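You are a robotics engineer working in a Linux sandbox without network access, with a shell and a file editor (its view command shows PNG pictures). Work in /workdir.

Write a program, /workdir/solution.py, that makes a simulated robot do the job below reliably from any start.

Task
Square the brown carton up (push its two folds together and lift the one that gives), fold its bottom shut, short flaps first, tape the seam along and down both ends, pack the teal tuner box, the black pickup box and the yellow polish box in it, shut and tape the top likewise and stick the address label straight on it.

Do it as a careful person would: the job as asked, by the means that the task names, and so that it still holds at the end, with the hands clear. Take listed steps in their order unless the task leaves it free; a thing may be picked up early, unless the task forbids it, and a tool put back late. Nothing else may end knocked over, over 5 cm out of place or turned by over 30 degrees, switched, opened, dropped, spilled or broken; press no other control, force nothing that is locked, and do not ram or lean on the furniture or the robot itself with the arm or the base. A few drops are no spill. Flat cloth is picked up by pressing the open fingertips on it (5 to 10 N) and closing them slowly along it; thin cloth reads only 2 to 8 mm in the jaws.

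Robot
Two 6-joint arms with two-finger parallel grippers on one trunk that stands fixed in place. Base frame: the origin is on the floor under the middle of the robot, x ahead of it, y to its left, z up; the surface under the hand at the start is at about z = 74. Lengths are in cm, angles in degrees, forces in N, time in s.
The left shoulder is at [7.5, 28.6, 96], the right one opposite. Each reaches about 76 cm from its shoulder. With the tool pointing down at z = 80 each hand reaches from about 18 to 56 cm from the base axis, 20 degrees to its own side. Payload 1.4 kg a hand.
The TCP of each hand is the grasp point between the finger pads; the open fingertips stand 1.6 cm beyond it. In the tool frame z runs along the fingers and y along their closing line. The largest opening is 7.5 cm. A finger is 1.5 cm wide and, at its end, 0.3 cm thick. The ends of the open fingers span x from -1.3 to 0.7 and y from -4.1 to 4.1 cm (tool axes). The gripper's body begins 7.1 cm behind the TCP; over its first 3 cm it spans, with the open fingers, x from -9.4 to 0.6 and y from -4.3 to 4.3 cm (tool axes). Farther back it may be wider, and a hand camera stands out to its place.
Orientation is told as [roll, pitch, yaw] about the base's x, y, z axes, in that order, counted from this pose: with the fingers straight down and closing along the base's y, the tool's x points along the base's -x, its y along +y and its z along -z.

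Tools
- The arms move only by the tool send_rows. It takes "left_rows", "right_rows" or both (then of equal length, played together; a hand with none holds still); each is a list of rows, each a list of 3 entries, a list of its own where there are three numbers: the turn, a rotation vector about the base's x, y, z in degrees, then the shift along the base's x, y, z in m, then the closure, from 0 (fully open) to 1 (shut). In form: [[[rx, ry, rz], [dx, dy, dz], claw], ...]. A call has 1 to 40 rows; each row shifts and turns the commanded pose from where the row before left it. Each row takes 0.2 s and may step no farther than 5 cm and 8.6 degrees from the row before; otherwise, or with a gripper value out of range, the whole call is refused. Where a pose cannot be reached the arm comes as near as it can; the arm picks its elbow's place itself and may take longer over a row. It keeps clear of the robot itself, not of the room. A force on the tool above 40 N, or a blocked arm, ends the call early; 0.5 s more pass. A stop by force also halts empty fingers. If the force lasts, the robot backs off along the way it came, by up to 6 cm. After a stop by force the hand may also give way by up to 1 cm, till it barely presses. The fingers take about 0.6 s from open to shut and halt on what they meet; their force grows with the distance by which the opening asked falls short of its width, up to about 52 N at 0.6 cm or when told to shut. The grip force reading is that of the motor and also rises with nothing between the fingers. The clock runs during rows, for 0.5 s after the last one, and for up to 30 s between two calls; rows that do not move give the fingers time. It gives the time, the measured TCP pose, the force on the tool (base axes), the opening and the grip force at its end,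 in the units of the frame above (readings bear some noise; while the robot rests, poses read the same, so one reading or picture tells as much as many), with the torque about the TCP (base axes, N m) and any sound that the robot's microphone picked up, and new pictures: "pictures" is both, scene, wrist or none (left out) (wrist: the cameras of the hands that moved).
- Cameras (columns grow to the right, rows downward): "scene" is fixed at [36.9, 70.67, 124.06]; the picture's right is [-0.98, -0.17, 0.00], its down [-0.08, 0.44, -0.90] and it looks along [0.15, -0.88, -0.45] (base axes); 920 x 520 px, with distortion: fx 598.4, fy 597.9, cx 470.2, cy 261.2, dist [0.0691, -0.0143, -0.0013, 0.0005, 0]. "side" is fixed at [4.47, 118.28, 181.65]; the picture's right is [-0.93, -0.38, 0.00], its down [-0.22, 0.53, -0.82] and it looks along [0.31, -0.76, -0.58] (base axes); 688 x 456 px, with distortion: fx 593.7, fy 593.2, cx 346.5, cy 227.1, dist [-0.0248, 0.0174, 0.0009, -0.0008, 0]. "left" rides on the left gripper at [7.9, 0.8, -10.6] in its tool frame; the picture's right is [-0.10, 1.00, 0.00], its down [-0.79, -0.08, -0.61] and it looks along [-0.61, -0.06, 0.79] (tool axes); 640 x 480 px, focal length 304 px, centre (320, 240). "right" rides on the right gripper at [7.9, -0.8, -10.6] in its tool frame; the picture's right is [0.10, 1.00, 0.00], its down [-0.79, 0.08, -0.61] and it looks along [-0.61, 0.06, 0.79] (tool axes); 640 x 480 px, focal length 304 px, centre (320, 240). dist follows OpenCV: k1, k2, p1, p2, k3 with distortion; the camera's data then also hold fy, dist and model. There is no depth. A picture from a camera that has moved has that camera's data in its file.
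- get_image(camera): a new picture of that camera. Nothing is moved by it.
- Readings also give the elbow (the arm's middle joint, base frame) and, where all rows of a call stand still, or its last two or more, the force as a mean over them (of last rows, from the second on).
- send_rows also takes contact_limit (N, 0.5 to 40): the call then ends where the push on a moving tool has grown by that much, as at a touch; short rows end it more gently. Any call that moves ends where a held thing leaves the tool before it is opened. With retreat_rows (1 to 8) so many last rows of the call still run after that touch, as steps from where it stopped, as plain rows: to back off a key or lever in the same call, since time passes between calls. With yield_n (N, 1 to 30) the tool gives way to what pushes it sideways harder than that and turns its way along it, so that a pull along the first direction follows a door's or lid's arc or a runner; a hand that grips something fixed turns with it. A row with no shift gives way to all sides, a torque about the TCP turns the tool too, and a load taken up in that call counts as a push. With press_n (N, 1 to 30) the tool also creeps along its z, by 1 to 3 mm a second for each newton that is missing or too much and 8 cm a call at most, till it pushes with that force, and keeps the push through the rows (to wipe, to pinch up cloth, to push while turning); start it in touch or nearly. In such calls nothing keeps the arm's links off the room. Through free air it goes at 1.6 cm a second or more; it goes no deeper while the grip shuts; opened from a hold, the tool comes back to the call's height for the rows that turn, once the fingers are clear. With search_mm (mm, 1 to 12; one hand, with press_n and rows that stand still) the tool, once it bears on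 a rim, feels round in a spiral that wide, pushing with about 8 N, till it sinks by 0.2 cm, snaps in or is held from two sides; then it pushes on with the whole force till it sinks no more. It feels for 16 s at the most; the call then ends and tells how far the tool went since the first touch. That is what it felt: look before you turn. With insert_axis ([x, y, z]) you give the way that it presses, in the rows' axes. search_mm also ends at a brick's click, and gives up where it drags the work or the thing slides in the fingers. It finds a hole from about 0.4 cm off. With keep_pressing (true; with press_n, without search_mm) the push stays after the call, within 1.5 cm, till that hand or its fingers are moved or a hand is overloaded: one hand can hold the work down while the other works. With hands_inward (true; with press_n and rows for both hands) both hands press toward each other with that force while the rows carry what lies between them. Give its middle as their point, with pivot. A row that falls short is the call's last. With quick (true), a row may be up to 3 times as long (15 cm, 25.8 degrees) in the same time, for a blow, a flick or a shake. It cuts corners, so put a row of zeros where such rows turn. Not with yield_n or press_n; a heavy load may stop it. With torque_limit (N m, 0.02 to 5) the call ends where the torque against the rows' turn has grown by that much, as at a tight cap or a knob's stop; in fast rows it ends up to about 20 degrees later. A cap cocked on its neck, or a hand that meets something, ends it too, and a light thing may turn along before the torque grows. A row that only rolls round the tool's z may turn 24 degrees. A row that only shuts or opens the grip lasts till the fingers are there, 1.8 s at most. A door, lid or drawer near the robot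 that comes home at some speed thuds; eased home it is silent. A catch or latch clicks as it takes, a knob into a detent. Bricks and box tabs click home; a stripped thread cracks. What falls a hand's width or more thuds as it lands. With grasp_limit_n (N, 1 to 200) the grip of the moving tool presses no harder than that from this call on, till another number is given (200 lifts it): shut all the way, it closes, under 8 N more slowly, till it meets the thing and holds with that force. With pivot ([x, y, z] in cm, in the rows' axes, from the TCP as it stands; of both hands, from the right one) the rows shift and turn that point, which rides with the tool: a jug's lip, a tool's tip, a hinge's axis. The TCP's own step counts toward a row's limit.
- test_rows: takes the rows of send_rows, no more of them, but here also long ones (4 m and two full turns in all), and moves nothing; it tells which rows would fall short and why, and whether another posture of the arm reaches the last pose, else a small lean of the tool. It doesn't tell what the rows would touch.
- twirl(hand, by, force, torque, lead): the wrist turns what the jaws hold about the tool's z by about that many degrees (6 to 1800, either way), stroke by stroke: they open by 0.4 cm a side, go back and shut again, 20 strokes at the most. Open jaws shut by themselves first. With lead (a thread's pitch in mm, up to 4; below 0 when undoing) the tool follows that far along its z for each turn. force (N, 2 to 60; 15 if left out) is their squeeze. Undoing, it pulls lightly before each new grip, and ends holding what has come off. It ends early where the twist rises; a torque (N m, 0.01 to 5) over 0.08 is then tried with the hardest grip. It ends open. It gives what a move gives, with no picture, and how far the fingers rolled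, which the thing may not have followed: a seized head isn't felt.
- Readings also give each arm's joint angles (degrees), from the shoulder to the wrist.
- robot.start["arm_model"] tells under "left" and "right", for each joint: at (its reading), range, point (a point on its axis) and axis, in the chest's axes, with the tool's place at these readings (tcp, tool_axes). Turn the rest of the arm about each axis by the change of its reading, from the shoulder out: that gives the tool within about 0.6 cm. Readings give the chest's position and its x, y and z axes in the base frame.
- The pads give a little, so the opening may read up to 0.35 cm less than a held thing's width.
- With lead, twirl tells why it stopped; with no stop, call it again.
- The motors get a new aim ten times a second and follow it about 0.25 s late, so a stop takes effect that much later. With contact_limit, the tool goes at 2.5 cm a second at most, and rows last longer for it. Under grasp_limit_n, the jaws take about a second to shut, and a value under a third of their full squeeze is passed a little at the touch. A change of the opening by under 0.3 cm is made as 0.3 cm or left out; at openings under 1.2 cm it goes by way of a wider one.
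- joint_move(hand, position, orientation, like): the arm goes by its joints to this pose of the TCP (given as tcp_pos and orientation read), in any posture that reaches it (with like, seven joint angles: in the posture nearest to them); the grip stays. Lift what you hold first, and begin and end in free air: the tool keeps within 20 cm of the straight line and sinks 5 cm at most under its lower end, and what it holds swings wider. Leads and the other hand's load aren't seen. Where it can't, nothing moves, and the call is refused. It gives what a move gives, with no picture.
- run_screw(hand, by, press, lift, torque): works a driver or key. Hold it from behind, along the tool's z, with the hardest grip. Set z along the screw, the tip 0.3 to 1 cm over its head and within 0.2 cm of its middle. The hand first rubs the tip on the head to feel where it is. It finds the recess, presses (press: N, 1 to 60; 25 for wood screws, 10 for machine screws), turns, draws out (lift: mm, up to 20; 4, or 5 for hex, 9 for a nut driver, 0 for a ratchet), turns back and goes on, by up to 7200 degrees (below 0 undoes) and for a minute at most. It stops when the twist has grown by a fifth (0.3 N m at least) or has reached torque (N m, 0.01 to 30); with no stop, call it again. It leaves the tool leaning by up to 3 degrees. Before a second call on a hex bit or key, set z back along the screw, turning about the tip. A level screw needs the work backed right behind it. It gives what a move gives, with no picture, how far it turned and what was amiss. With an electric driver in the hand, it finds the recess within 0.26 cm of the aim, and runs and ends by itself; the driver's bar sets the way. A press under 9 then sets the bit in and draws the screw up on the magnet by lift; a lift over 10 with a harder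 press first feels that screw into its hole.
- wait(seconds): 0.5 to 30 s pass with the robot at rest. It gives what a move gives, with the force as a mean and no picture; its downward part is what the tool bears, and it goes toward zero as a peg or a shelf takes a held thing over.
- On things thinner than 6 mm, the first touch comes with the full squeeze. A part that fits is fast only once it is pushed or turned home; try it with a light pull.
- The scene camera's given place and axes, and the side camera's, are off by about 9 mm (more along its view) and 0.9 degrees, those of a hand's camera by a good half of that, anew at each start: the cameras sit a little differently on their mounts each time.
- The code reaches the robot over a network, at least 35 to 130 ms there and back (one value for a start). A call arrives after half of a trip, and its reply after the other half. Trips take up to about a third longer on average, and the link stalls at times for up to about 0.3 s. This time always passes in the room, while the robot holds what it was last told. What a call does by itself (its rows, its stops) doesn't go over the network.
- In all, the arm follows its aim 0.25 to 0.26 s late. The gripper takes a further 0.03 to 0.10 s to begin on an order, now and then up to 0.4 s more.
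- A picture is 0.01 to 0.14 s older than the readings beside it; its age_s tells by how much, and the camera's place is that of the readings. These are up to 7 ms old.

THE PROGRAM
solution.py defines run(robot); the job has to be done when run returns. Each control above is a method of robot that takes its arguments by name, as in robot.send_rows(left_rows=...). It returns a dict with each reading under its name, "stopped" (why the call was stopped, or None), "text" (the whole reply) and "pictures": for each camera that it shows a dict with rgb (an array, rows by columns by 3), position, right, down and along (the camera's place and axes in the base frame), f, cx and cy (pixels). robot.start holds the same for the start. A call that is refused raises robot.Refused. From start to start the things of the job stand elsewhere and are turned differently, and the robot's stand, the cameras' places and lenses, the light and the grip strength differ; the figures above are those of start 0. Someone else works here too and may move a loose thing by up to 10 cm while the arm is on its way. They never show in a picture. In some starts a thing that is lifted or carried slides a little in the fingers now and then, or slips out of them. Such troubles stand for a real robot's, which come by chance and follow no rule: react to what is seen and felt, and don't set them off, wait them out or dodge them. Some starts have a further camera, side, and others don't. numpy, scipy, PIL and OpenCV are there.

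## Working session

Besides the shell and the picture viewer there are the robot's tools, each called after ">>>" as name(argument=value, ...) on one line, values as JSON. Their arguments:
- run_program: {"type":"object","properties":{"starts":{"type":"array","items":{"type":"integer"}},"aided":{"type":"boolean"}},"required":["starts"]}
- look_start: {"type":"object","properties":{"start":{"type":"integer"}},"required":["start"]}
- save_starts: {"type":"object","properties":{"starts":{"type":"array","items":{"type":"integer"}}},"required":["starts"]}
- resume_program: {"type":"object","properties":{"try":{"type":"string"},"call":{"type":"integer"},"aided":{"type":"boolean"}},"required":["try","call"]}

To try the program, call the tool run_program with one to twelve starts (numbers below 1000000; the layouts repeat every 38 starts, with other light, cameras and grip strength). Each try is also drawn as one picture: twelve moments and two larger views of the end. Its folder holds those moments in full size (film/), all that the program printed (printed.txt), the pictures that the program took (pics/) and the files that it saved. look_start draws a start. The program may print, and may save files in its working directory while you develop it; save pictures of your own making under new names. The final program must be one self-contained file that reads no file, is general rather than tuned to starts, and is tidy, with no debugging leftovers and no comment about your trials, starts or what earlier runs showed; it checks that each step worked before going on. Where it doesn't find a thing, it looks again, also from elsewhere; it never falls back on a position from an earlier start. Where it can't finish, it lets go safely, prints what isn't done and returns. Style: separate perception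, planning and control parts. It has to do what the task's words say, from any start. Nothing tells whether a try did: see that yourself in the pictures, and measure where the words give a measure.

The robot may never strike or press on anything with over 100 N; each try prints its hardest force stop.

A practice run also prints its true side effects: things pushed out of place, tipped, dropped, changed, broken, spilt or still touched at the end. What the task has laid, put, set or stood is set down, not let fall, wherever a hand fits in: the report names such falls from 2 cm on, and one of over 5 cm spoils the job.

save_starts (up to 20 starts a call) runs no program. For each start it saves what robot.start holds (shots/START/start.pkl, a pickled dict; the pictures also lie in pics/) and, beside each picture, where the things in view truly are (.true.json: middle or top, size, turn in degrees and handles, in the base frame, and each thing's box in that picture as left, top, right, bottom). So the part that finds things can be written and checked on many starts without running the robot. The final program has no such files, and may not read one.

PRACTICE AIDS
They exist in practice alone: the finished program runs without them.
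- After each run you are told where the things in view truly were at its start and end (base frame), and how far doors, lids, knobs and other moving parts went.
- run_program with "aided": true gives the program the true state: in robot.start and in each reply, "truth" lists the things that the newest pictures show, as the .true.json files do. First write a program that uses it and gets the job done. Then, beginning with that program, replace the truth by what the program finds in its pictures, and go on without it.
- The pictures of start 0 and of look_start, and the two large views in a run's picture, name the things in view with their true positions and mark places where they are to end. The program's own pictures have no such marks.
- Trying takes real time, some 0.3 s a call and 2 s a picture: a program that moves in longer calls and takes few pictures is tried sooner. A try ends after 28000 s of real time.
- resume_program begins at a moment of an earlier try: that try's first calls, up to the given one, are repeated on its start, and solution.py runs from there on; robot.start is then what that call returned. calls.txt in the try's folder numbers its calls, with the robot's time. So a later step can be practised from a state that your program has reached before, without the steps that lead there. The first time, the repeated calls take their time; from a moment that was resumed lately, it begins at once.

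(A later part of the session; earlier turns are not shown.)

```bash
cd /workdir; cat src/h1_carton.py src/h3_taping.py src/h9_job.py src/x_dev.py exp/e40.py mock.py mock_more.py
```

```text
# ---------------------------------------------------------------- control: squaring and carrying the carton

class Skill:
    def __init__(self, eyes):
        self.eyes, self.arms, self.room = eyes, eyes.arms, eyes.room


class Squaring(Skill):
    """Opens the flat carton to a square tube."""

    def square(self):
        """Returns the frame of the front wall, on which the tube lies."""
        arms = self.arms
        for tip in TIP_HEIGHTS:
            stages, after = self.approach(tip)

            def go(stage, pace, hands=SIDE):
                arms.move({hand: stages[hand][stage] for hand in hands}, pace)

            go("beside", 1.2)
            arms.settle(*SIDE, within=0.1)
            if np.linalg.norm(stages["left"]["drag"][0].place - stages["left"]["drag"][-1].place) > 0.5:
                go("drag", 0.5)
            go("squeeze", 0.35)
            go("pop", 0.5)
            if 33.5 < self.spread() < 37.2:
                break
            self.give_up(stages)
        else:
            raise Trouble("its fold does not give")
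        go("raise", 0.9)
        go("leave", 2.0)
        go("bend", 1.0, ["right"])
        go("release", 1.5, ["right"])
        return after

    def approach(self, tip):
        for _ in range(4):
            stages, after = plan_squaring(self.room, self.eyes.places[CARTON], tip)
            for hand in SIDE:
                self.arms.travel(hand, stages[hand]["above"][0])
            if self.eyes.stays(CARTON, *SIDE):
                return stages, after
        raise Trouble("it does not stay in its place")

    def spread(self):
        """How far apart the fingertips at the two folds are; less than the flat carton's length once it has opened."""
        return float(np.linalg.norm(self.arms.place("left") - self.arms.place("right")))

    def give_up(self, stages):
        """Lowers a fold that has not given, or lets go of one that has slipped, and lifts both hands off."""
        arms, held = self.arms, stages["right"]["squeeze"][-1]
        if self.spread() > 37.2:
            arms.move({"right": [held.changed(push=held.push / 2), stages["right"]["squeeze"][0]]}, 0.8)
        for hand in SIDE:
            arms.relax(hand)
        arms.move({hand: arms.aim[hand].away(Z * 6) for hand in SIDE}, 1.2)


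class Carrying(Skill):
    """Moves the carton by pressing it between both hands."""

    def clamp(self, aims):
        """Returns whether the hands met the carton; only then do they go on with it."""
        arms = self.arms

        def go(part, pace):
            arms.move({hand: aims[hand][part] for hand in SIDE}, pace)

        for hand in SIDE:
            arms.travel(hand, aims[hand][0])
        go(1, 1.2)
        arms.settle(*SIDE)
        go(slice(2, 4), 0.4)
        met = max(np.linalg.norm(arms.miss(hand)) for hand in SIDE) < 1.5
        if met:
            go(slice(4, -2), 1.0)
            go(slice(-2, None), 0.7)
        else:
            go(slice(2, None, -1), 0.7)
        return met

    def stand_up(self, flat, goal):
        """Sets the lying tube on its top end."""
        for _ in range(3):
            aims, reached = plan_carry(self.room, stand_up_lines, flat @ Pose(R=turn(Z, 180)), goal, OPEN_HEIGHT)
            if self.clamp(aims):
                self.eyes.expect(standing(reached, OPEN_HEIGHT))
                return self.eyes.standing()
            flat, _ = self.eyes.tube(flat)
        raise Trouble("the hands do not get hold of it")

    def shift(self, goal, flaps=(0, 0)):
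        """Brings the standing carton to a level frame."""
        eyes = self.eyes
        for _ in range(4):
            start, below = eyes.carton.ground, eyes.carton.below
            shift, spin = start.gap(goal)
            if shift < 1.2 and spin < 3:
                return
            aims, reached = plan_carry(self.room, functools.partial(shift_lines, below), start, goal, below)
            if self.clamp(aims):
                eyes.expect(standing(reached, below))
            eyes.standing(flaps)

    def turn_over(self, goal):
        """Turns the carton from its open top on to its shut bottom."""
        for _ in range(3):
            aims, reached = plan_carry(self.room, turn_over_lines, self.eyes.carton.ground, goal, SHUT_HEIGHT)
            if self.clamp(aims):
                self.eyes.expect(standing(reached, SHUT_HEIGHT))
                return self.eyes.standing()
            self.eyes.standing((90, 90))
        raise Trouble("the hands do not get hold of it")


# ---------------------------------------------------------------- control: the tape gun

FULL_GRIP = 200.0
HANDLE_GAP = (1.4, 2.6)


class Taping(Skill):
    """Works the tape gun with the left hand."""

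    def grasp(self, plan):
        """Shuts the jaws on the handle. The plan gives, for the gun's pose, aims that begin over the handle and about it."""
        arms = self.arms
        for _ in range(4):
            aims = plan(self.eyes.places[GUN])
            arms.travel("left", aims[0])
            if not self.eyes.stays(GUN, "left"):
                continue
            arms.move({"left": aims[1]}, 1.5)
            arms.settle("left")
            arms.grip("left", 0.0, grasp_limit_n=FULL_GRIP)
            if self.holds():
                return aims
            arms.move({"left": aims[1]}, rest=2)
            arms.move({"left": aims[0]}, 1.5)
        raise Trouble("the hand does not get hold of the tape gun")

    def holds(self):
        return HANDLE_GAP[0] < self.arms.gap("left") < HANDLE_GAP[1]

    def swing(self, goal):
        """Drags the lying gun to another pose."""
        arms = self.arms
        for _ in range(3):
            shift, spin = self.eyes.places[GUN].gap(goal)
            if shift < 2 and spin < 6:
                return
            aims = self.grasp(lambda gun: plan_swing(self.room, gun, goal, arms.posture("right")))
            arms.move({"left": aims[3:-2]}, 1.5)
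            arms.move({"left": aims[-2]}, rest=2)
            arms.move({"left": aims[-1]}, 1.5)
            self.eyes.note(GUN, goal)
            self.eyes.stays(GUN, "left")


# ---------------------------------------------------------------- the job

class Job:
    def __init__(self, robot):
        self.eyes = Eyes(Arms(robot, Room()))
        self.arms, self.room = self.eyes.arms, self.eyes.room
        self.squaring, self.carrying, self.taping = Squaring(self.eyes), Carrying(self.eyes), Taping(self.eyes)
        self.bench = self.flat = self.gun_home = None

    def look_round(self):
        self.eyes.survey()
        self.bench, self.gun_home = plan_work_place(self.room, self.eyes.table), self.eyes.places[GUN]

    def square_up(self):
        self.flat, shear = self.eyes.tube(self.squaring.square())

    def stand_up(self):
        self.carrying.stand_up(self.flat, self.bench)

    def get_ready(self):
        self.taping.swing(plan_park(self.room, self.eyes.table, standing(self.bench, OPEN_HEIGHT)))
        self.carrying.shift(self.bench)


# ---- development helpers (not part of the final program)
import time, pickle, os, traceback
np.set_printoptions(precision=1, suppress=True, linewidth=200)
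_LOG = open("log.txt", "w")
def log(*a):
    print(*[round(float(x), 2) if isinstance(x, (float, np.floating)) else x for x in a], file=_LOG, flush=True)
_KINDS = {c.__name__: c for c in (Pose, Block, Drum, Aim, ArmModel, Carton)}
def plain(o):
    if type(o).__name__ in _KINDS: return {"__k": type(o).__name__, **{k: plain(v) for k, v in vars(o).items()}}
    if isinstance(o, dict): return {k: plain(v) for k, v in o.items()}
    if isinstance(o, (list, tuple)): return type(o)(plain(v) for v in o)
    return o
def unplain(o):
    if isinstance(o, dict) and "__k" in o:
        r = object.__new__(_KINDS[o["__k"]]); vars(r).update({k: unplain(v) for k, v in o.items() if k != "__k"}); return r
    if isinstance(o, dict): return {k: unplain(v) for k, v in o.items()}
    if isinstance(o, (list, tuple)): return type(o)(unplain(v) for v in o)
    return o
def _data(o): return {k: plain(v) for k, v in vars(o).items() if k not in ("robot", "room", "arms", "eyes", "reply", "random", "views") and not isinstance(v, Skill) and not callable(v) or isinstance(v, Pose)}
def _parts(job): return dict(job=job, arms=job.arms, room=job.room, eyes=job.eyes, **{k: v for k, v in vars(job).items() if isinstance(v, Skill)})
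class Spy:
    def __init__(s, robot):
        s.robot, s.start, s.Refused, s.n, s.truth, s.arms, s.wall, s.offset = robot, robot.start, robot.Refused, 0, {}, None, None, np.zeros(3)
        s.take(robot.start); s.dump = open("replies.pkl", "wb"); s.shots = open("shots.pkl", "wb"); s.pics = 0
    def take(s, r):
        for t in r.get("truth", []) or []:
            s.truth[t["name"]] = dict(t, n=s.n)
            if t["name"].endswith("wall"): s.axis = np.array(t["axis"]); s.wall = round(180 - t["now"], 1) if "back" in t["name"] else t["now"]
    def get_image(s, **k):
        r = s.robot.get_image(**k); s.n += 1; s.take(r); return r
    def wait(s, **k):
        s.n += 1; return s.robot.wait(**k)
    def send_rows(s, **k):
        r = s.robot.send_rows(**k); s.n += 1; s.take(r)
        pickle.dump((s.n, {a: b for a, b in r.items() if a != "pictures"}, dict(s.truth)), s.dump); s.dump.flush()
        line = f"#{s.n} t{r['t']:.0f}"
        for h in SIDE:
            if h + "_rows" in k:
                P = s.arms.models[h].tool(np.delete(np.array(r[h + "_joint angles"], float), 2))
                line += f" {h[0]} {P(FINGERTIP)} F{np.linalg.norm(r[h + '_force']):.0f} g{r[h + '_finger_gap']}"
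        extra = [l[:160] for l in r["text"].split("\n") if l and not l.startswith(("t:", "left_", "right_", "chest", "left joints", "right joints", "truth", "stops so far"))]
        log(line, r["stopped"] or "", *extra)
        return r
    def carton(s):
        c = s.truth["brown carton"]; ey = -unit(s.axis); ex = turn(Z, c["yaw"]) @ X; ex = unit(ex - ey * (ex @ ey)); ez = np.cross(ex, ey)
        w = math.radians(s.wall)
        return Pose(np.array(c["centre"]) + s.offset + ez * (0.17 + 8 * math.sin(w)) + ex * 8 * math.cos(w), np.column_stack([ex, -ez, ey]))
    def state(s, cam="scene"):
        if cam: s.get_image(camera=cam)
        T = s.truth
        if "brown carton" not in T or s.wall is None: return
        K = s.carton(); now = lambda end: [round(T.get(f"brown carton {w} {end} flap", {}).get("now", -99)) for w in ("left", "right", "front", "back")]
        log("   TRUE", K.p, round(K.yaw % 180, 1), "up", round(math.degrees(math.acos(np.clip(K.R[2, 2], -1, 1)))), "wall", s.wall, "B", now("bottom"), "T", now("top"))
def watch(cls, name, after=None, before=None):
    f = getattr(cls, name)
    def g(self, *a, **k):
        if before: before(self, *a, **k)
        r = f(self, *a, **k)
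        if after: after(self, r, *a, **k)
        return r
    setattr(cls, name, g)
def watch_fn(name, after):
    f = globals()[name]
    def g(*a, **k):
        t = time.process_time(); r = f(*a, **k); after(r, time.process_time() - t, *a, **k); return r
    globals()[name] = g
TRUE_NAMES = {CARTON: ("brown carton", 0, 360), GUN: ("red tape gun", 0, 360), LABEL: ("address label", 90, 360), **{n: (n, 0, 180) for n in BOXES}}
def rig(robot, resume=None):
    spy = Spy(robot); job = Job(spy); spy.arms = job.arms
    if resume:
        state = pickle.load(open("/workdir/runs/" + resume + ".pkl", "rb")); spy.n, spy.offset = state["n"], state["offset"]; spy.truth = {**state["truth"], **spy.truth}
        for k, o in _parts(job).items(): vars(o).update(unplain(state.get(k, {})))
    def shot(arms, v, *a, **k):
        pickle.dump(dict(n=spy.n, hand=v.hand, readings=v.readings, gap=v.gap, balls=v.balls, f=v.f, centre=v.centre, errors=arms.models[v.hand].errors,
                         jpg=cv2.imencode(".png", v.rgb)[1] if spy.n < 0 else None, truth=dict(spy.truth), offset=spy.offset), spy.shots); spy.shots.flush()
    watch(Arms, "look", shot)
    def noted(eyes, r, name, pose):
        tn, dy, per = TRUE_NAMES[name]; t = spy.truth.get(tn)
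        if t: log("   note", name, pose.p[:2], round(pose.yaw), "err", (pose.p - t["centre"] - spy.offset)[:2], round(wrap(pose.yaw - t["yaw"] - dy, per), 1))
    watch(Eyes, "note", noted)
    def surveyed(eyes, r):
        d = [eyes.places[n].p - spy.truth[t[0]]["centre"] for n, t in TRUE_NAMES.items() if t[0] in spy.truth]
        if d: spy.offset = np.median(d, axis=0) * (1, 1, 0)
        log("   offset", spy.offset, "table", eyes.table.corners()[0, :2], [np.round(m.errors[:6], 1) for m in eyes.arms.models.values()])
    watch(Eyes, "survey", surveyed)
    def fitted(r, t, build, guess, views, *a):
        K = r[0] @ build(r[1]).pose; log("   SEEN", K.p, round(K.yaw % 180, 1), "shear", r[1], "agree", r[2], "views", len(views), "cpu", t); spy.state(None)
    watch_fn("fit_carton", fitted)
    watch(Fit, "agreement", lambda fit, r, pose: spy.n > 70 and len(fit.shape.spots) and log("   agree", np.round(np.array(r) * 100)))
    return spy, job
def play(spy, job, steps):
    for step in steps.split():
        pickle.dump(dict({k: _data(o) for k, o in _parts(job).items()}, n=spy.n, offset=spy.offset, truth=spy.truth), open(f"{step}.pkl", "wb"))
        log("==", step, "from call", spy.n, "cpu", round(time.process_time()))
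        try: getattr(job, step)()
        except Trouble as e:
            log("!! TROUBLE", e, [f"{f.name}:{f.lineno}" for f in traceback.extract_tb(e.__traceback__)[1:]]); print("trouble in", step, e); spy.state(); return False
        except Exception:
            log(traceback.format_exc()); raise
    pickle.dump(dict({k: _data(o) for k, o in _parts(job).items()}, n=spy.n, offset=spy.offset, truth=spy.truth), open("end.pkl", "wb"))
    log("== end from call", spy.n, "cpu", round(time.process_time())); print("all done"); return True
def run(robot):
    spy, job = rig(robot)
    watch(Squaring, "spread", lambda s, r: (log("   spread", r), spy.state()))
    watch_fn("plan_carry", lambda r, t, room, f, a, b, c: log("   carry", a.p[:2], round(a.yaw), "->", r[1].p[:2], round(r[1].yaw), "goal", b.p[:2], "cpu", t))
    watch_fn("plan_park", lambda r, t, *a: log("   park", r(ROLL)[:2], round(r.yaw), "cpu", t))
    play(spy, job, "look_round square_up stand_up get_ready")
#!/usr/bin/env python3
# dry run of solution.py without physics or pictures: mock.py LAYOUT...   (eyes return what is expected)
import sys, os, pickle, numpy as np, time, glob, json
D = {}; exec(open('/workdir/dev.py').read(), D)
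work = f'/tmp/mock{os.environ.get("M", "")}'; os.makedirs(work, exist_ok=True); os.chdir(work)
for lay in (D['FULL'] if sys.argv[1] == 'all' else D['FULL'][int(sys.argv[1][1])::2] if sys.argv[1][0] == 'h' else map(int, sys.argv[1:])):
    G = {'__name__': 'solution'}; exec(compile(open('/workdir/solution.py').read(), 'solution.py', 'exec'), G)
    Pose, from_rpy, to_rpy, from_rotvec, inverse, Block = (G[k] for k in 'Pose from_rpy to_rpy from_rotvec inverse Block'.split())
    r = pickle.load(open(f'/workdir/shots/{lay}/start.pkl', 'rb')); W = {k: Pose(v.p, v.R) if hasattr(v, 'R') else v for k, v in D['layout'](lay).items()}
    class Robot:
        class Refused(Exception): pass
        def __init__(s):
            s.r = dict(r, truth=[], stopped=None, text='', pictures={}); s.start = dict(s.r); s.width = {'left': 0, 'right': 0}
            s.P = {h: Pose(r[h + '_tcp_pos'], from_rpy(r[h + '_orientation'])) for h in ('left', 'right')}
        def send_rows(s, **k):
            for h in s.P:
                rows = k.get(h + '_rows')
                if not rows: continue
                assert 1 <= len(rows) <= 40
                for w, d, c in rows:
                    assert np.linalg.norm(w) <= 8.6 and np.linalg.norm(d) <= 0.05 and 0 <= c <= 1
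                    s.P[h] = Pose(s.P[h].p + 100 * np.array(d), from_rotvec(w) @ s.P[h].R)
                n = len(rows)
                s.r.update({h + '_tcp_pos': list(s.P[h].p), h + '_orientation': list(to_rpy(s.P[h].R)), h + '_joint angles': list(np.insert(inverse(h, s.P[h]), 2, 0)), h + '_finger_gap': round(7.5 * (1 - c), 2)})
            s.r['t'] += 0.2 * n + 0.6
            return dict(s.r)
        def get_image(s, camera): return dict(s.r, pictures={camera: dict(rgb=np.zeros((480, 640, 3), np.uint8), f=304, cx=320, cy=240)})
        def wait(s, **k): return dict(s.r)
    e = W.get('table', (W['tape gun'].p[0] - 20, W['tape gun'].p[1] - 77))
    G.update(match_features=lambda v: None, calibrate=lambda v, m: {h: G['ArmModel'](h) for h in G['SIDE']}, find_table=lambda v: Block(Pose((e[0] + 50, e[1] + 100, 54)), (100, 200, 40)),
             find_leaflet=lambda v, t: W.get('leaflet', Pose((e[0] + 41, e[1] + 49, 74))), find=lambda th, *a: W[[n for n, t in G['THINGS'].items() if t is th][0]],
             fit_carton=lambda build, guess, *a: (guess, 0, 1))
    G['Eyes'].locate = lambda s, name, views: s.places[name]
    G['Arms'].pose = lambda s, h: s.aim[h].pose if h in getattr(s, 'aim', {}) else s.models[h].tool(s.readings(h))
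    G['Squaring'].spread = lambda s: 36.4
    exec(open('/workdir/mock_more.py').read(), G)
    t = time.time(); R = Robot(); print(lay, end=' '); G['run'](R); print('    robot time', round(R.r['t'] - r['t']), 'cpu', round(time.time() - t), [l for l in open('log.txt') if l.startswith('!!')], flush=True)
    os.rename('log.txt', f'log{lay}.txt')
Taping.holds = lambda s: True
```

```bash
cd /workdir; cat src/e_fit.py src/e_things.py src/c_view.py; cat dev.py
```

```text
# ---------------------------------------------------------------- perception: fitting shapes to pictures

class Shape:
    """What a thing looks like: solid blocks, points on its edges with their directions, and points of known tints."""

    def __init__(self):
        self.blocks = []
        self.rims, self.runs, self.spots, self.tints = np.zeros((0, 3)), np.zeros((0, 3)), np.zeros((0, 3)), np.zeros(0, int)

    def curve(self, points):
        points = np.asarray(points, float)
        self.rims, self.runs = np.vstack([self.rims, (points[1:] + points[:-1]) / 2]), np.vstack([self.runs, np.diff(points, axis=0)])
        return self

    def paint(self, points, tint):
        if tint:
            self.spots, self.tints = np.vstack([self.spots, points]), np.append(self.tints, [list(TINTS).index(tint)] * len(points))
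        return self

    def solid(self, block, tint, spacing=1.0):
        """Adds a block, its edges and the tint of its faces."""
        self.blocks.append(block)
        for axis in range(3):
            along, first, second = np.roll(np.diag(block.size / 2), -axis, axis=0)
            count = int(block.size[axis] / spacing + 0.5)
            for a, b in itertools.product((1, -1), repeat=2) if count else ():
                self.curve(block.pose(np.outer(np.linspace(-1, 1, count + 1), along) + a * first + b * second))
            counts = [int(2 * np.linalg.norm(half) / (2 * spacing) + 0.5) for half in (first, second)]
            face = [a * first + b * second for a, b in itertools.product(*[(np.arange(n) * 2 + 1 - n) / max(n, 1) for n in counts])]
            for side in (1, -1) if face else ():
                self.paint(block.pose(np.array(face) + side * along), tint)
        return self

    def shown(self, view, pose, screens=()):
        """Which of the edge points and of the tinted points neither the thing itself nor other blocks hide from a camera."""
        points, eye = np.vstack([self.rims, self.spots]), pose.inv()(view.pose.p)
        hidden = np.zeros(len(points), bool)
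        for block in self.blocks + [screen.on(pose.inv()) for screen in screens]:
            hidden |= block.crossed(points, eye)
        return ~hidden[:len(self.rims)], ~hidden[len(self.rims):]


class Fit:
    """Moves a shape in the plane of its x and y axes till it agrees best with some views."""

    def __init__(self, shape, views, screens=()):
        self.shape, self.views, self.screens = shape, views, screens

    def votes(self, view, pose, moves, level):
        """What a view holds at the edge points and at the tinted points, for each move (x, y, turn) from a pose."""
        rims, spots = self.shape.shown(view, pose, self.screens)
        points = np.vstack([self.shape.rims[rims], self.shape.spots[spots]]).astype(np.float32)
        seen = view.pose.inv() @ pose
        run = view.pixels(seen(self.shape.rims[rims] + self.shape.runs[rims] / 10)) - view.pixels(seen(self.shape.rims[rims]))
        across = edge_turn(run)
        turns, which = np.unique(moves[:, 2], return_inverse=True)
        turned = np.array([points @ (seen.R @ turn(Z, angle)).T for angle in turns], np.float32)
        pixels = view.pixels(turned[which] + (moves[:, :2] @ seen.R.T[:2] + seen.p).astype(np.float32)[:, None])
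        return (view.read(view.edges(level), across, pixels[:, :len(across)]),
                view.read(view.tints(), self.shape.tints[spots], pixels[:, len(across):]))

    def scores(self, pose, moves=np.zeros((1, 3)), level=0):
        votes = [self.votes(view, pose, moves, level) for view in self.views]
        return sum(edges.sum(axis=1) + 0.5 * tints.sum(axis=1) for edges, tints in votes) / 100

    def best_move(self, pose, shifts, turns, level):
        moves = np.array(list(itertools.product(shifts, shifts, turns)), float)
        scores = self.scores(pose, moves, level)
        x, y, angle = moves[scores.argmax()]
        return scores.max(), pose @ Pose((x, y, 0), turn(Z, angle))

    def polish(self, pose, stages=((1, 0.45), (0, 0.2), (0, 0.08))):
        lever = np.linalg.norm(self.shape.rims[:, :2], axis=1).mean()
        for level, step in stages:
            steps = np.array((0, -1, 1, -2, 2)) * step
            score, pose = self.best_move(pose, steps, np.degrees(steps / lever), level)
        return score, pose

    def search(self, guess, reach, swing):
        """The best pose within some cm and degrees of a guess."""
        lever = np.linalg.norm(self.shape.rims[:, :2], axis=1).mean()
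        turns = np.linspace(-swing, swing, 2 * math.ceil(math.radians(swing) * lever / 0.9) + 1)
        shifts = np.arange(-math.ceil(reach), math.ceil(reach) + 1)
        rough = sorted((self.best_move(guess @ Pose(R=turn(Z, angle)), shifts, [0], 2) for angle in turns), key=lambda item: -item[0])
        return max((self.polish(pose) for _, pose in rough[:4]), key=lambda item: item[0])[1]

    def agreement(self, pose):
        """How well the edges and the tints are borne out, from -1 to 1 each."""
        votes = [self.votes(view, pose, np.zeros((1, 3)), 0) for view in self.views]
        return [float(part.sum()) / 100 / (np.count_nonzero(part) + 10) for part in map(np.hstack, zip(*votes))]


def best_views(shape, pose, views, count):
    """Those views that show most of a shape, and from near."""
    def worth(view):
        return view.sees(pose(shape.rims)).sum() / max(np.linalg.norm(view.pose.p - pose.p), 25) ** 0.7

    return sorted(views, key=worth, reverse=True)[:count]


# ---------------------------------------------------------------- perception: how the things look, and where they lie

def ring(middle, radius, spacing=1.0):
    count = max(6, int(2 * math.pi * radius / spacing))
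    return np.array([middle + turn(Z, 360 * k / count) @ X * radius for k in range(count + 1)])


def line(*corners, spacing=1.0):
    corners = np.array(corners, float)
    legs = [np.linspace(a, b, max(1, round(np.linalg.norm(b - a) / spacing)), endpoint=False) for a, b in zip(corners, corners[1:])]
    return np.vstack(legs + [corners[-1:]])


def flat_carton_shape():
    """The flat carton's upper layer; the frame lies on the table under the middle of the front wall."""
    shape = Shape()
    shape.curve(line((-11, -4.7, 0.6), (-11, 4.7, 0.6))).curve(line((27, -5.1, 1.2), (27, 5.1, 1.2)))
    for s in (1, -1):
        shape.curve(line((-10.7, s * 4.7, 0.6), (-10.7, s * 12.8, 0.6), (4.7, s * 12.8, 1.2), (4.7, s * 5.1, 1.2), spacing=1.2))
        shape.curve(line((5.3, s * 5.1, 1.2), (5.3, s * 13.2, 1.2), (26.7, s * 13.2, 1.2), (26.7, s * 5.1, 1.2), spacing=1.2))
    return shape.paint([(x, y, 1.0) for x in np.linspace(-9, 25, 8) for y in (-11, -4, 4, 11)], "card")


def gun_shape():
    top, shape = Z * 2.5, Shape()
    shape.blocks = [Block(Pose(ROLL), (7.6, 7.6, 4.8)), Block(Pose(ROLL, turn(Z, 45)), (7.6, 7.6, 4.8))]
    for middle, radius in ((ROLL, 5.4), (ROLL, 3.7), (ROLLER, ROLLER_RADIUS)):
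        shape.curve(ring(middle + top, radius))
    for middle, radius, tint in ((ROLL, 4.6, "tape"), (ROLL, 2.4, "red"), (ROLLER, 0.5, "dark")):
        shape.paint(ring(middle + top, radius, 1.5)[1:], tint)
    return shape.solid(Block(Pose((-8.7, HANDLE_Y, 0)), (12.7, 2.0, 2.7)), "red")


def label_shape():
    return Shape().solid(Block(Pose(), LABEL_SIZE), "white", 0.8).solid(FEEDER, "dark", 1.3)


class Thing:
    """Something that lies level: its looks, the space it takes, the height of its frame, and the headings that it may have."""

    def __init__(self, shape, blocks, height, headings):
        self.shape, self.blocks, self.height, self.headings = shape, blocks or shape.blocks, TABLE_Z + height, headings


THINGS = {CARTON: Thing(flat_carton_shape(), [FLAT_CARTON], 0, range(-150, -29, 3)),
          GUN: Thing(gun_shape(), GUN_BLOCKS, GUN_WIDTH / 2, range(0, 360, 8)),
          LABEL: Thing(label_shape(), None, LABEL_HEIGHT, range(0, 360, 12)),
          **{name: Thing(Shape().solid(Block(Pose(), size), tint, 0.8), None, size[2] / 2, range(0, 180, 12))
             for (name, size), tint in zip(BOXES.items(), ("teal", "dark", "yellow"))}}
SOUND_FIT = 0.2
SOUND_CARTON = 0.1
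MAP_STEP = 0.6
MAP_PLACES = np.stack(np.meshgrid(np.arange(8, 85, MAP_STEP), np.arange(-62, 58, MAP_STEP), [0], indexing="ij"), axis=-1)[:, :, 0]


def level_maps(views, height):
    """Seen from above at a height: how well the views agree on each tint, and on an edge in each direction."""
    tints, edges, seen = 0, 0, 2.0
    for view in views:
        pixels = view.project(MAP_PLACES + Z * height)
        tint = view.read(view.tints(), slice(None), pixels).astype(np.float32)
        tints, seen = tints + tint, seen + tint.any(axis=0)
        layers = []
        for k in range(EDGE_TURNS):
            run = view.project(MAP_PLACES + Z * height + turn(Z, 180 * k / EDGE_TURNS) @ X / 10) - pixels
            layers.append(view.read(view.edges(1), edge_turn(run), pixels))
        edges = edges + np.array(layers, np.float32)
    return tints / seen, edges / seen


def sightings(thing, views, table, count):
    """The likeliest poses of a thing anywhere on the table, from how its top matches the views."""
    shape = thing.shape
    top = shape.rims[:, 2].max()
    tints, edges = level_maps(views, thing.height + top - 0.2)
    rims, spots = shape.rims[:, 2] > top - 1.3, shape.spots[:, 2] > top - 1.3
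    reach = int(np.linalg.norm(shape.rims[:, :2], axis=1).max() / MAP_STEP) + 2
    tints = np.array([tint - cv2.blur(tint, (2 * reach, 2 * reach)) for tint in tints])
    layers = np.pad(np.concatenate([edges, tints / 2]), ((0, 0), (reach, reach), (reach, reach)))
    rows, columns = MAP_PLACES.shape[:2]
    scores = np.zeros((len(thing.headings), rows, columns), np.float32)
    for score, heading in zip(scores, thing.headings):
        runs = shape.runs[rims] @ turn(Z, heading).T
        kinds = np.r_[np.rint(np.arctan2(runs[:, 1], runs[:, 0]) / np.pi * EDGE_TURNS) % EDGE_TURNS, EDGE_TURNS + shape.tints[spots]]
        cells = np.rint(np.vstack([shape.rims[rims], shape.spots[spots]]) @ turn(Z, heading).T / MAP_STEP) + reach
        for kind, (i, j, _) in zip(kinds.astype(int), cells.astype(int)):
            score += layers[kind, i:i + rows, j:j + columns]
    scores[:, table.distances(MAP_PLACES + Z * (TABLE_Z - 5)) > -1] = -np.inf
    for _ in range(count):
        k, i, j = np.unravel_index(scores.argmax(), scores.shape)
        yield Pose(MAP_PLACES[i, j] + Z * thing.height, turn(Z, thing.headings[k]))
        scores[:, max(0, i - 5):i + 6, max(0, j - 5):j + 6] = -np.inf


def find(thing, views, table, screens=()):
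    """The pose of a thing that the views bear out best, or None."""
    best, found = SOUND_FIT, None
    for guess in sightings(thing, views, table, 6):
        fit = Fit(thing.shape, best_views(thing.shape, guess, views, 6), screens)
        pose = fit.search(guess, 1, 8)
        edges, tints = fit.agreement(pose)
        if edges > best and tints > -0.2:
            best, found = edges, pose
        if best > 1.5 * SOUND_FIT:
            break
    return found


def find_table(views):
    """The table's top, from its near edge and its right end."""
    edges, xs, ys = level_maps(views, TABLE_Z)[1], MAP_PLACES[:, 0, 0], MAP_PLACES[0, :, 1]
    near = xs[np.argmax(edges[EDGE_TURNS // 2][:, np.abs(ys) < 40].mean(axis=1) - 100 * ((xs < 12) | (xs > 42)))]
    right = ys[np.argmax(edges[0][(xs > near) & (xs < near + 45)].mean(axis=0) - 100 * (ys > -35))]
    return Block(Pose((near + 50, right + 100, TABLE_Z - 20)), (100, 200, 40))


def find_leaflet(views, table):
    """The pose of the foot of the instruction board that leans behind the carton."""
    shape, guess = Shape().solid(LEAFLET, "white", 1.5), Pose((table.corners()[0, 0] + 38, 0, TABLE_Z))
    return Fit(shape, best_views(shape, guess, views, 8)).search(guess, 14, 26)


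def carton_shape(carton, short=0.0, long=0.0):
    shape = Shape()
    for block in carton.blocks(short, long):
        shape.solid(block, None, 1.5)
    return shape


def fit_carton(build, guess, views, flaps, screens, reach, swing, shears):
    """Fits the carton that build makes for each shear. Returns its level frame, its shear and how well the views bear them out."""
    def fit(shear):
        return Fit(carton_shape(build(shear), *flaps), views, screens)

    _, pose, shear = max(((*fit(shear).polish(fit(shear).search(guess, reach, swing)), shear) for shear in shears), key=lambda item: item[0])
    for step in (4, 2, 1) if len(shears) > 1 else ():
        _, pose, shear = max(((*fit(near).polish(pose, ((0, 0.25), (0, 0.1))), near) for near in (shear, shear - step, shear + step)),
                             key=lambda item: item[0])
    return pose, shear, fit(shear).agreement(pose)[0]


# ---------------------------------------------------------------- perception: pictures

TINTS = {"card": ((0.14, 0.62), (-0.85, -0.22), (2.5, 9)), "tape": ((0.3, 1.0), (-9, -0.8), (2.5, 9)),
         "red": ((0.55, 9), (-0.5, 9), (2.5, 9)), "teal": ((-9, -0.12), (-0.3, 0.3), (2.5, 9)),
         "yellow": ((0.05, 0.5), (-9, -0.85), (3, 9)), "dark": ((-0.15, 0.24), (-0.26, 0.3), (0, 5.15)),
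         "white": ((-0.12, 0.17), (-0.25, 0.2), (4.75, 9))}
EDGE_TURNS = 8
EDGE_FLOOR = (0.15, 0.25, 0.35)


def edge_turn(run):
    """Which of a view's edge maps holds the edges that run along the given directions in the picture."""
    return np.rint(np.arctan2(run[..., 0], -run[..., 1]) / np.pi * EDGE_TURNS).astype(int) % EDGE_TURNS


class View:
    """One picture of a hand camera, with the joint readings and the opening of the jaws at which it was taken."""

    def __init__(self, hand, picture, readings, gap, model, balls=(), slack=9):
        self.hand, self.readings, self.gap, self.balls = hand, readings, gap, balls
        self.rgb = np.ascontiguousarray(picture["rgb"], np.uint8)
        self.f, self.centre = float(picture["f"]), vec(picture["cx"] - 0.5, picture["cy"] - 0.5)
        self.pose = model.camera(readings)
        self.mask(model, slack)

    def mask(self, model, slack=9):
        """Masks the hand itself, with some pixels to spare, and the balls that stand for what else of the robot is in the way."""
        self.free, self.maps = np.ones(self.rgb.shape[:2], np.uint8), {}
        fingers = FINGER_OUTLINE[:, :3] + np.outer(FINGER_OUTLINE[:, 3], Y * self.gap)
        for part in (fingers[FINGER_OUTLINE[:, 3] > 0], fingers[FINGER_OUTLINE[:, 3] < 0], CARRIAGE.corners()):
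            cv2.fillPoly(self.free, [cv2.convexHull(self.pixels(model.mount.inv()(part)).astype(np.int32))], 0)
        for *middle, radius in self.balls:
            place = self.pose.inv()(middle)
            if place[2] > max(radius + 1, np.linalg.norm(place) / 2):
                cv2.circle(self.free, tuple(map(int, self.pixels(place))), int(self.f * radius / place[2]), 0, -1)
        self.free = cv2.erode(self.free, np.ones((slack, slack), np.uint8))

    def project(self, points):
        return self.pixels(self.pose.inv()(points))

    def pixels(self, local):
        return self.centre + self.f * local[..., :2] / np.maximum(local[..., 2:], 0.5)

    def local_rays(self, pixels):
        flat = (np.asarray(pixels, float) - self.centre) / self.f
        rays = np.concatenate([flat, np.ones(flat.shape[:-1] + (1,))], axis=-1)
        return rays / np.linalg.norm(rays, axis=-1, keepdims=True)

    def read(self, layers, layer, pixels):
        """Values of a stack of maps, of any resolution, at pixels of the picture."""
        height, width = layers.shape[1:]
        cells = ((pixels + 0.5) * (width / self.free.shape[1])).astype(np.int32)
        return layers[layer, np.clip(cells[..., 1], 0, height - 1), np.clip(cells[..., 0], 0, width - 1)]

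    def sees(self, points):
        return self.read(self.packed("free", lambda: [self.free.astype(np.float32)]), 0, self.project(points)) > 0

    def packed(self, key, make):
        """A stack of maps from -100 to 100, zero on the rim and where the robot is in the way."""
        if key not in self.maps:
            layers = np.array([np.rint(100 * layer).astype(np.int8) for layer in make()])
            free = cv2.resize(self.free * 255, layers.shape[:0:-1], interpolation=cv2.INTER_AREA) > 200
            free[[0, -1]] = free[:, [0, -1]] = False
            self.maps[key] = layers * free
        return self.maps[key]

    def chroma(self, rgb):
        """Logarithms of red and of blue over green, and of the brightness."""
        red, green, blue = cv2.split(np.log(rgb.astype(np.float32) + 6))
        return red - green, blue - green, (red + green + blue) / 3

    def tints(self):
        """For each tint, how well the pixels have it."""
        def make():
            channels = self.chroma(cv2.pyrDown(self.rgb))
            for ranges in TINTS.values():
                inside = [np.minimum(value - low, high - value) / soft for value, (low, high), soft in zip(channels, ranges, (0.04, 0.05, 0.15))]
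                yield np.clip(np.min(inside, axis=0), -1, 1)

        return self.packed("tints", make)

    def edges(self, level):
        """For each direction across an edge, how well the pixels lie on one; higher levels forgive more."""
        def sharp():
            channels = [cv2.GaussianBlur(c, (0, 0), blur) * gain for c, blur, gain in
                        zip(self.chroma(cv2.add(self.rgb, (12, 12, 12, 0))), (1.4, 1.4, 0.9), (1.0, 0.8, 1.0))]
            slopes = [(cv2.Sobel(c, -1, 1, 0, scale=1 / 8), cv2.Sobel(c, -1, 0, 1, scale=1 / 8)) for c in channels]
            xx, xy, yy = (cv2.GaussianBlur(sum(s[i] * s[j] for s in slopes), (0, 0), 0.7) for i, j in ((0, 0), (0, 1), (1, 1)))
            size = np.sqrt(xx + yy)
            height = (size / (cv2.dilate(size, np.ones((5, 5), np.uint8)) + 0.008)) ** 2 / (xx + yy + 1e-9)
            for angle in 2 * np.pi * np.arange(EDGE_TURNS) / EDGE_TURNS:
                yield height * np.maximum((xx - yy) * math.cos(angle) + 2 * xy * math.sin(angle), 0) - EDGE_FLOOR[0]

        def widened():
            for layer in self.edges(level - 1):
                wide = cv2.dilate(layer.astype(np.float32) / 100, np.ones((3, 3), np.uint8))
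                yield cv2.pyrDown(wide) + EDGE_FLOOR[level - 1] - EDGE_FLOOR[level]

        return self.packed(level, widened if level else sharp)
# offline helpers
import json, pickle, glob, os, sys
for _f in ('a_kin','b_body','c_calib','c_view','d_things','e_fit','e_things','f_plan','f2_asquare','f2_flaps','f2_gun','f2_clamp','f2_boxes','g_ctl','g_eyes'): exec(open(f'/workdir/src/{_f}.py').read())
np.set_printoptions(precision=2, suppress=True, linewidth=200)
def load(path):
    d=json.load(open(path[:-4]+'.json')); d['rgb']=cv2.imread(path)[:,:,::-1].copy(); return d
def campose(d):
    M=np.array([d['right'],d['down'],d['along']],float).T
    return Pose(d['position'],Rotation.from_matrix(M).as_matrix())
def proj(d,pts,P=None):
    P=P or campose(d); c=P.inv()(np.asarray(pts,float))
    return np.stack([d['f']*c[...,0]/c[...,2]+d['cx'],d['f']*c[...,1]/c[...,2]+d['cy']],-1)
def truth(i):
    th={}
    for f in glob.glob(f'/workdir/shots/{i}/pics/*.true.json'):
        for t in json.load(open(f))['things']: th[t['name']]=t
    return th
def draw(im,uv,col=(255,0,0),closed=True):
    cv2.polylines(im,[np.round(np.asarray(uv)*16).astype(np.int32)],closed,col,1,cv2.LINE_AA,4)
def save(im,name='/workdir/pics/m.png'): cv2.imwrite(name,im[:,:,::-1])
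def grid(ims,cols,w=None):
    if w: ims=[cv2.resize(i,(w,int(i.shape[0]*w/i.shape[1])),interpolation=cv2.INTER_AREA) for i in ims]
    h=max(i.shape[0] for i in ims); ww=max(i.shape[1] for i in ims); rows=(len(ims)+cols-1)//cols
    M=np.zeros((rows*h,cols*ww,3),np.uint8)
    for k,i in enumerate(ims): M[(k//cols)*h:(k//cols)*h+i.shape[0],(k%cols)*ww:(k%cols)*ww+i.shape[1]]=i
    return M
CAL35 = {"left": [1.13, 0.67, -0.4, -1.34, -0.39, 0.25, -0.31, -0.08, -0.2, 0.37, 0.11, 0.01, -0.06, -0.95], "right": [-0.48, 0.64, 0.02, 1.0, 1.12, -4.56, 0.05, 0.21, 0.12, 0.08, 0.16, -0.14, -0.4, -1.23]}
def replies(run):
    f=open(f'/workdir/runs/{run}/replies.pkl','rb'); out=[]
    while True:
        try: out.append(pickle.load(f))
        except EOFError: return out
def projd(d,pts):
    c=campose(d).inv()(np.asarray(pts,float))
    return cv2.projectPoints(c,np.zeros(3),np.zeros(3),np.array([[d['f'],0,d['cx']],[0,d.get('fy',d['f']),d['cy']],[0,0,1]]),np.array(d.get('dist',[0]*5),float))[0][:,0]
def why(room, hand, aim, other=None, load=None, touched=(), ignore=(), lim=2):
    if joint_margin(hand, aim.pose) < -50: return 'far'
    p = aim.posture(hand, load); pts, rad = p.outline[:, :3], p.outline[:, 3]
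    g = {f'{n}'[:6]+str(k): (b.distances(pts) - rad) for n, bs in list(room.blocks.items()) + [('t',touched)] if n not in ignore for k, b in enumerate(bs)}
    g = {n: (round(float(d.min()), 1), int(d.argmin())) for n, d in g.items() if d.min() < lim}
    if joint_margin(hand, aim.pose)<5*lim: g['q']=p.q.round().astype(int).tolist()
    if ball_gap(p.front, p.upper_arm) - 1.5<lim: g['own']=round(ball_gap(p.front, p.upper_arm) - 1.5, 1)
    if other and ball_gap(p.bulk, other.bulk)<lim: g['other']=round(ball_gap(p.bulk, other.bulk), 1)
    return g
def true_carton(T):
    c = T["brown carton"]; w = [t for n, t in T.items() if n.endswith("wall")]
    w = T.get("brown carton left wall") or w[0]
    ey = -unit(w["axis"]); ang = 180 - w["now"] if "back" in w["name"] else w["now"]
    ex = turn(Z, c["yaw"]) @ X; ex = unit(ex - ey * (ex @ ey)); ez = np.cross(ex, ey); a = math.radians(ang)
    return Pose(np.array(c["centre"]) + ez * (0.17 + 8 * math.sin(a)) + ex * 8 * math.cos(a), np.column_stack([ex, -ez, ey]))
def tool_of(r, h): return ArmModel(h, CAL35[h]).tool(np.delete(np.array(r[h + "_joint angles"], float), 2))
STARTS69=(1,3,8,12,14,21,23,28,29,33,34,37)
def survey(run):
    data,T=pickle.load(open(f'/workdir/runs/{run}/survey.pkl','rb')); fs=sorted(glob.glob(f'/workdir/runs/{run}/pics/*.png'))
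    fs=[f for f in fs if not os.path.basename(f).startswith('000') and f.endswith(('left.png','right.png'))][:len(data)]
    return [View(h,dict(rgb=cv2.imread(f)[:,:,::-1],f=ff,cx=c[0]+.5,cy=c[1]+.5),q,7.5,ArmModel(h),(),31) for (h,q,ff,c),f in zip(data,fs)],T

def calibrated(s,run='069'):
    V,T=survey(f'{run}_start{s}'); e,poses,pts=pickle.load(open(f'/workdir/runs/{run}_start{s}/cal.pkl','rb'))
    for v,(p,R) in zip(V,poses): v.pose=Pose(p,R); v.mask(ArmModel(v.hand,e[v.hand]))
    return V,T,{h:ArmModel(h,e[h]) for h in e},pts

def overlay(v,shape,pose,zoom=None,size=400,screens=()):
    r,sp=shape.shown(v,pose,screens); P=v.project(pose(shape.rims[r])); ok=v.sees(pose(shape.rims[r]))
    Q=P[ok] if ok.sum()>3 else P; c=np.clip((Q.min(0)+Q.max(0))/2,0,(640,480)); half=min(320,(Q.max(0)-Q.min(0)).max()/2+12); k=size/2/half
    im=np.where(v.free[...,None]>0,v.rgb,v.rgb//2+np.uint8([0,0,90]))
    im=cv2.warpAffine(im,np.array([[k,0,size/2-k*c[0]],[0,k,size/2-k*c[1]]]),(size,size),flags=cv2.INTER_CUBIC)
    for p in (P-c)*k+size/2: cv2.circle(im,tuple(np.rint(np.clip(p,-999,9999)*4).astype(int).tolist()),4,(0,255,0),-1,cv2.LINE_AA,2)
    return im

def ortho(V,P,xr,yr,res=0.1,stat=np.nanmedian):
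    xs,ys=np.meshgrid(np.arange(*xr,res),np.arange(yr[1],yr[0],-res)); G=P(np.stack([xs,ys,xs*0],-1)); st=[]
    for v in V:
        uv=v.project(G).astype(np.float32); ok=cv2.remap(v.free,uv[...,0],uv[...,1],0)>0; im=cv2.remap(v.rgb,uv[...,0],uv[...,1],1).astype(np.float32); im[~ok]=np.nan; st.append(im)
    import warnings; warnings.simplefilter('ignore')
    return np.nan_to_num(stat(st,0)).astype(np.uint8)
def gridl(im,xr,yr,res,step=2):
    for x in range(int(np.ceil(xr[0]/step))*step,int(xr[1]),step):
        u=int((x-xr[0])/res); im[:6,u]=255; cv2.putText(im,str(x),(u-6,18),0,.35,(255,255,255))
    for y in range(int(np.ceil(yr[0]/step))*step,int(yr[1]),step):
        u=int((yr[1]-y)/res)-1; im[u,:6]=255; cv2.putText(im,str(y),(8,u+3),0,.35,(255,255,255))
    return im
def layout(i):
    """true poses of a layout; table and leaflet from a survey where there is one"""
    T=truth(i)
    for run in sorted(glob.glob(f'/workdir/runs/*_start{i}/survey.pkl')): T={**pickle.load(open(run,'rb'))[1],**T}
    f=lambda n,z,dy=0: Pose((*T[n]['centre'][:2],TABLE_Z+z),turn(Z,T[n]['yaw']+dy)) if n in T else None
    W={CARTON:f('brown carton',0),GUN:f('red tape gun',2.9),LABEL:f('address label',7.5,90),**{n:f(n,BOXES[n][2]/2) for n in BOXES}}
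    p=f'/workdir/runs/069_start{i}/found.pkl'
    if os.path.exists(p): F=pickle.load(open(p,'rb')); W['leaflet']=Pose(*F['leaflet']); W['table']=F['table']
    return W

def room_of(W):
    room=Room()
    for n in THINGS: room.put(n,W[n])
    e=W.get('table',(W[GUN].p[0]-20,W[GUN].p[1]-77)); room.bound(Block(Pose((e[0]+50,e[1]+100,54)),(100,200,40)),W.get('leaflet',Pose((e[0]+41,e[1]+49,74))),W[GUN]); return room
FULL=[i for i in range(38) if all(layout(i)[n] is not None for n in THINGS)]
```

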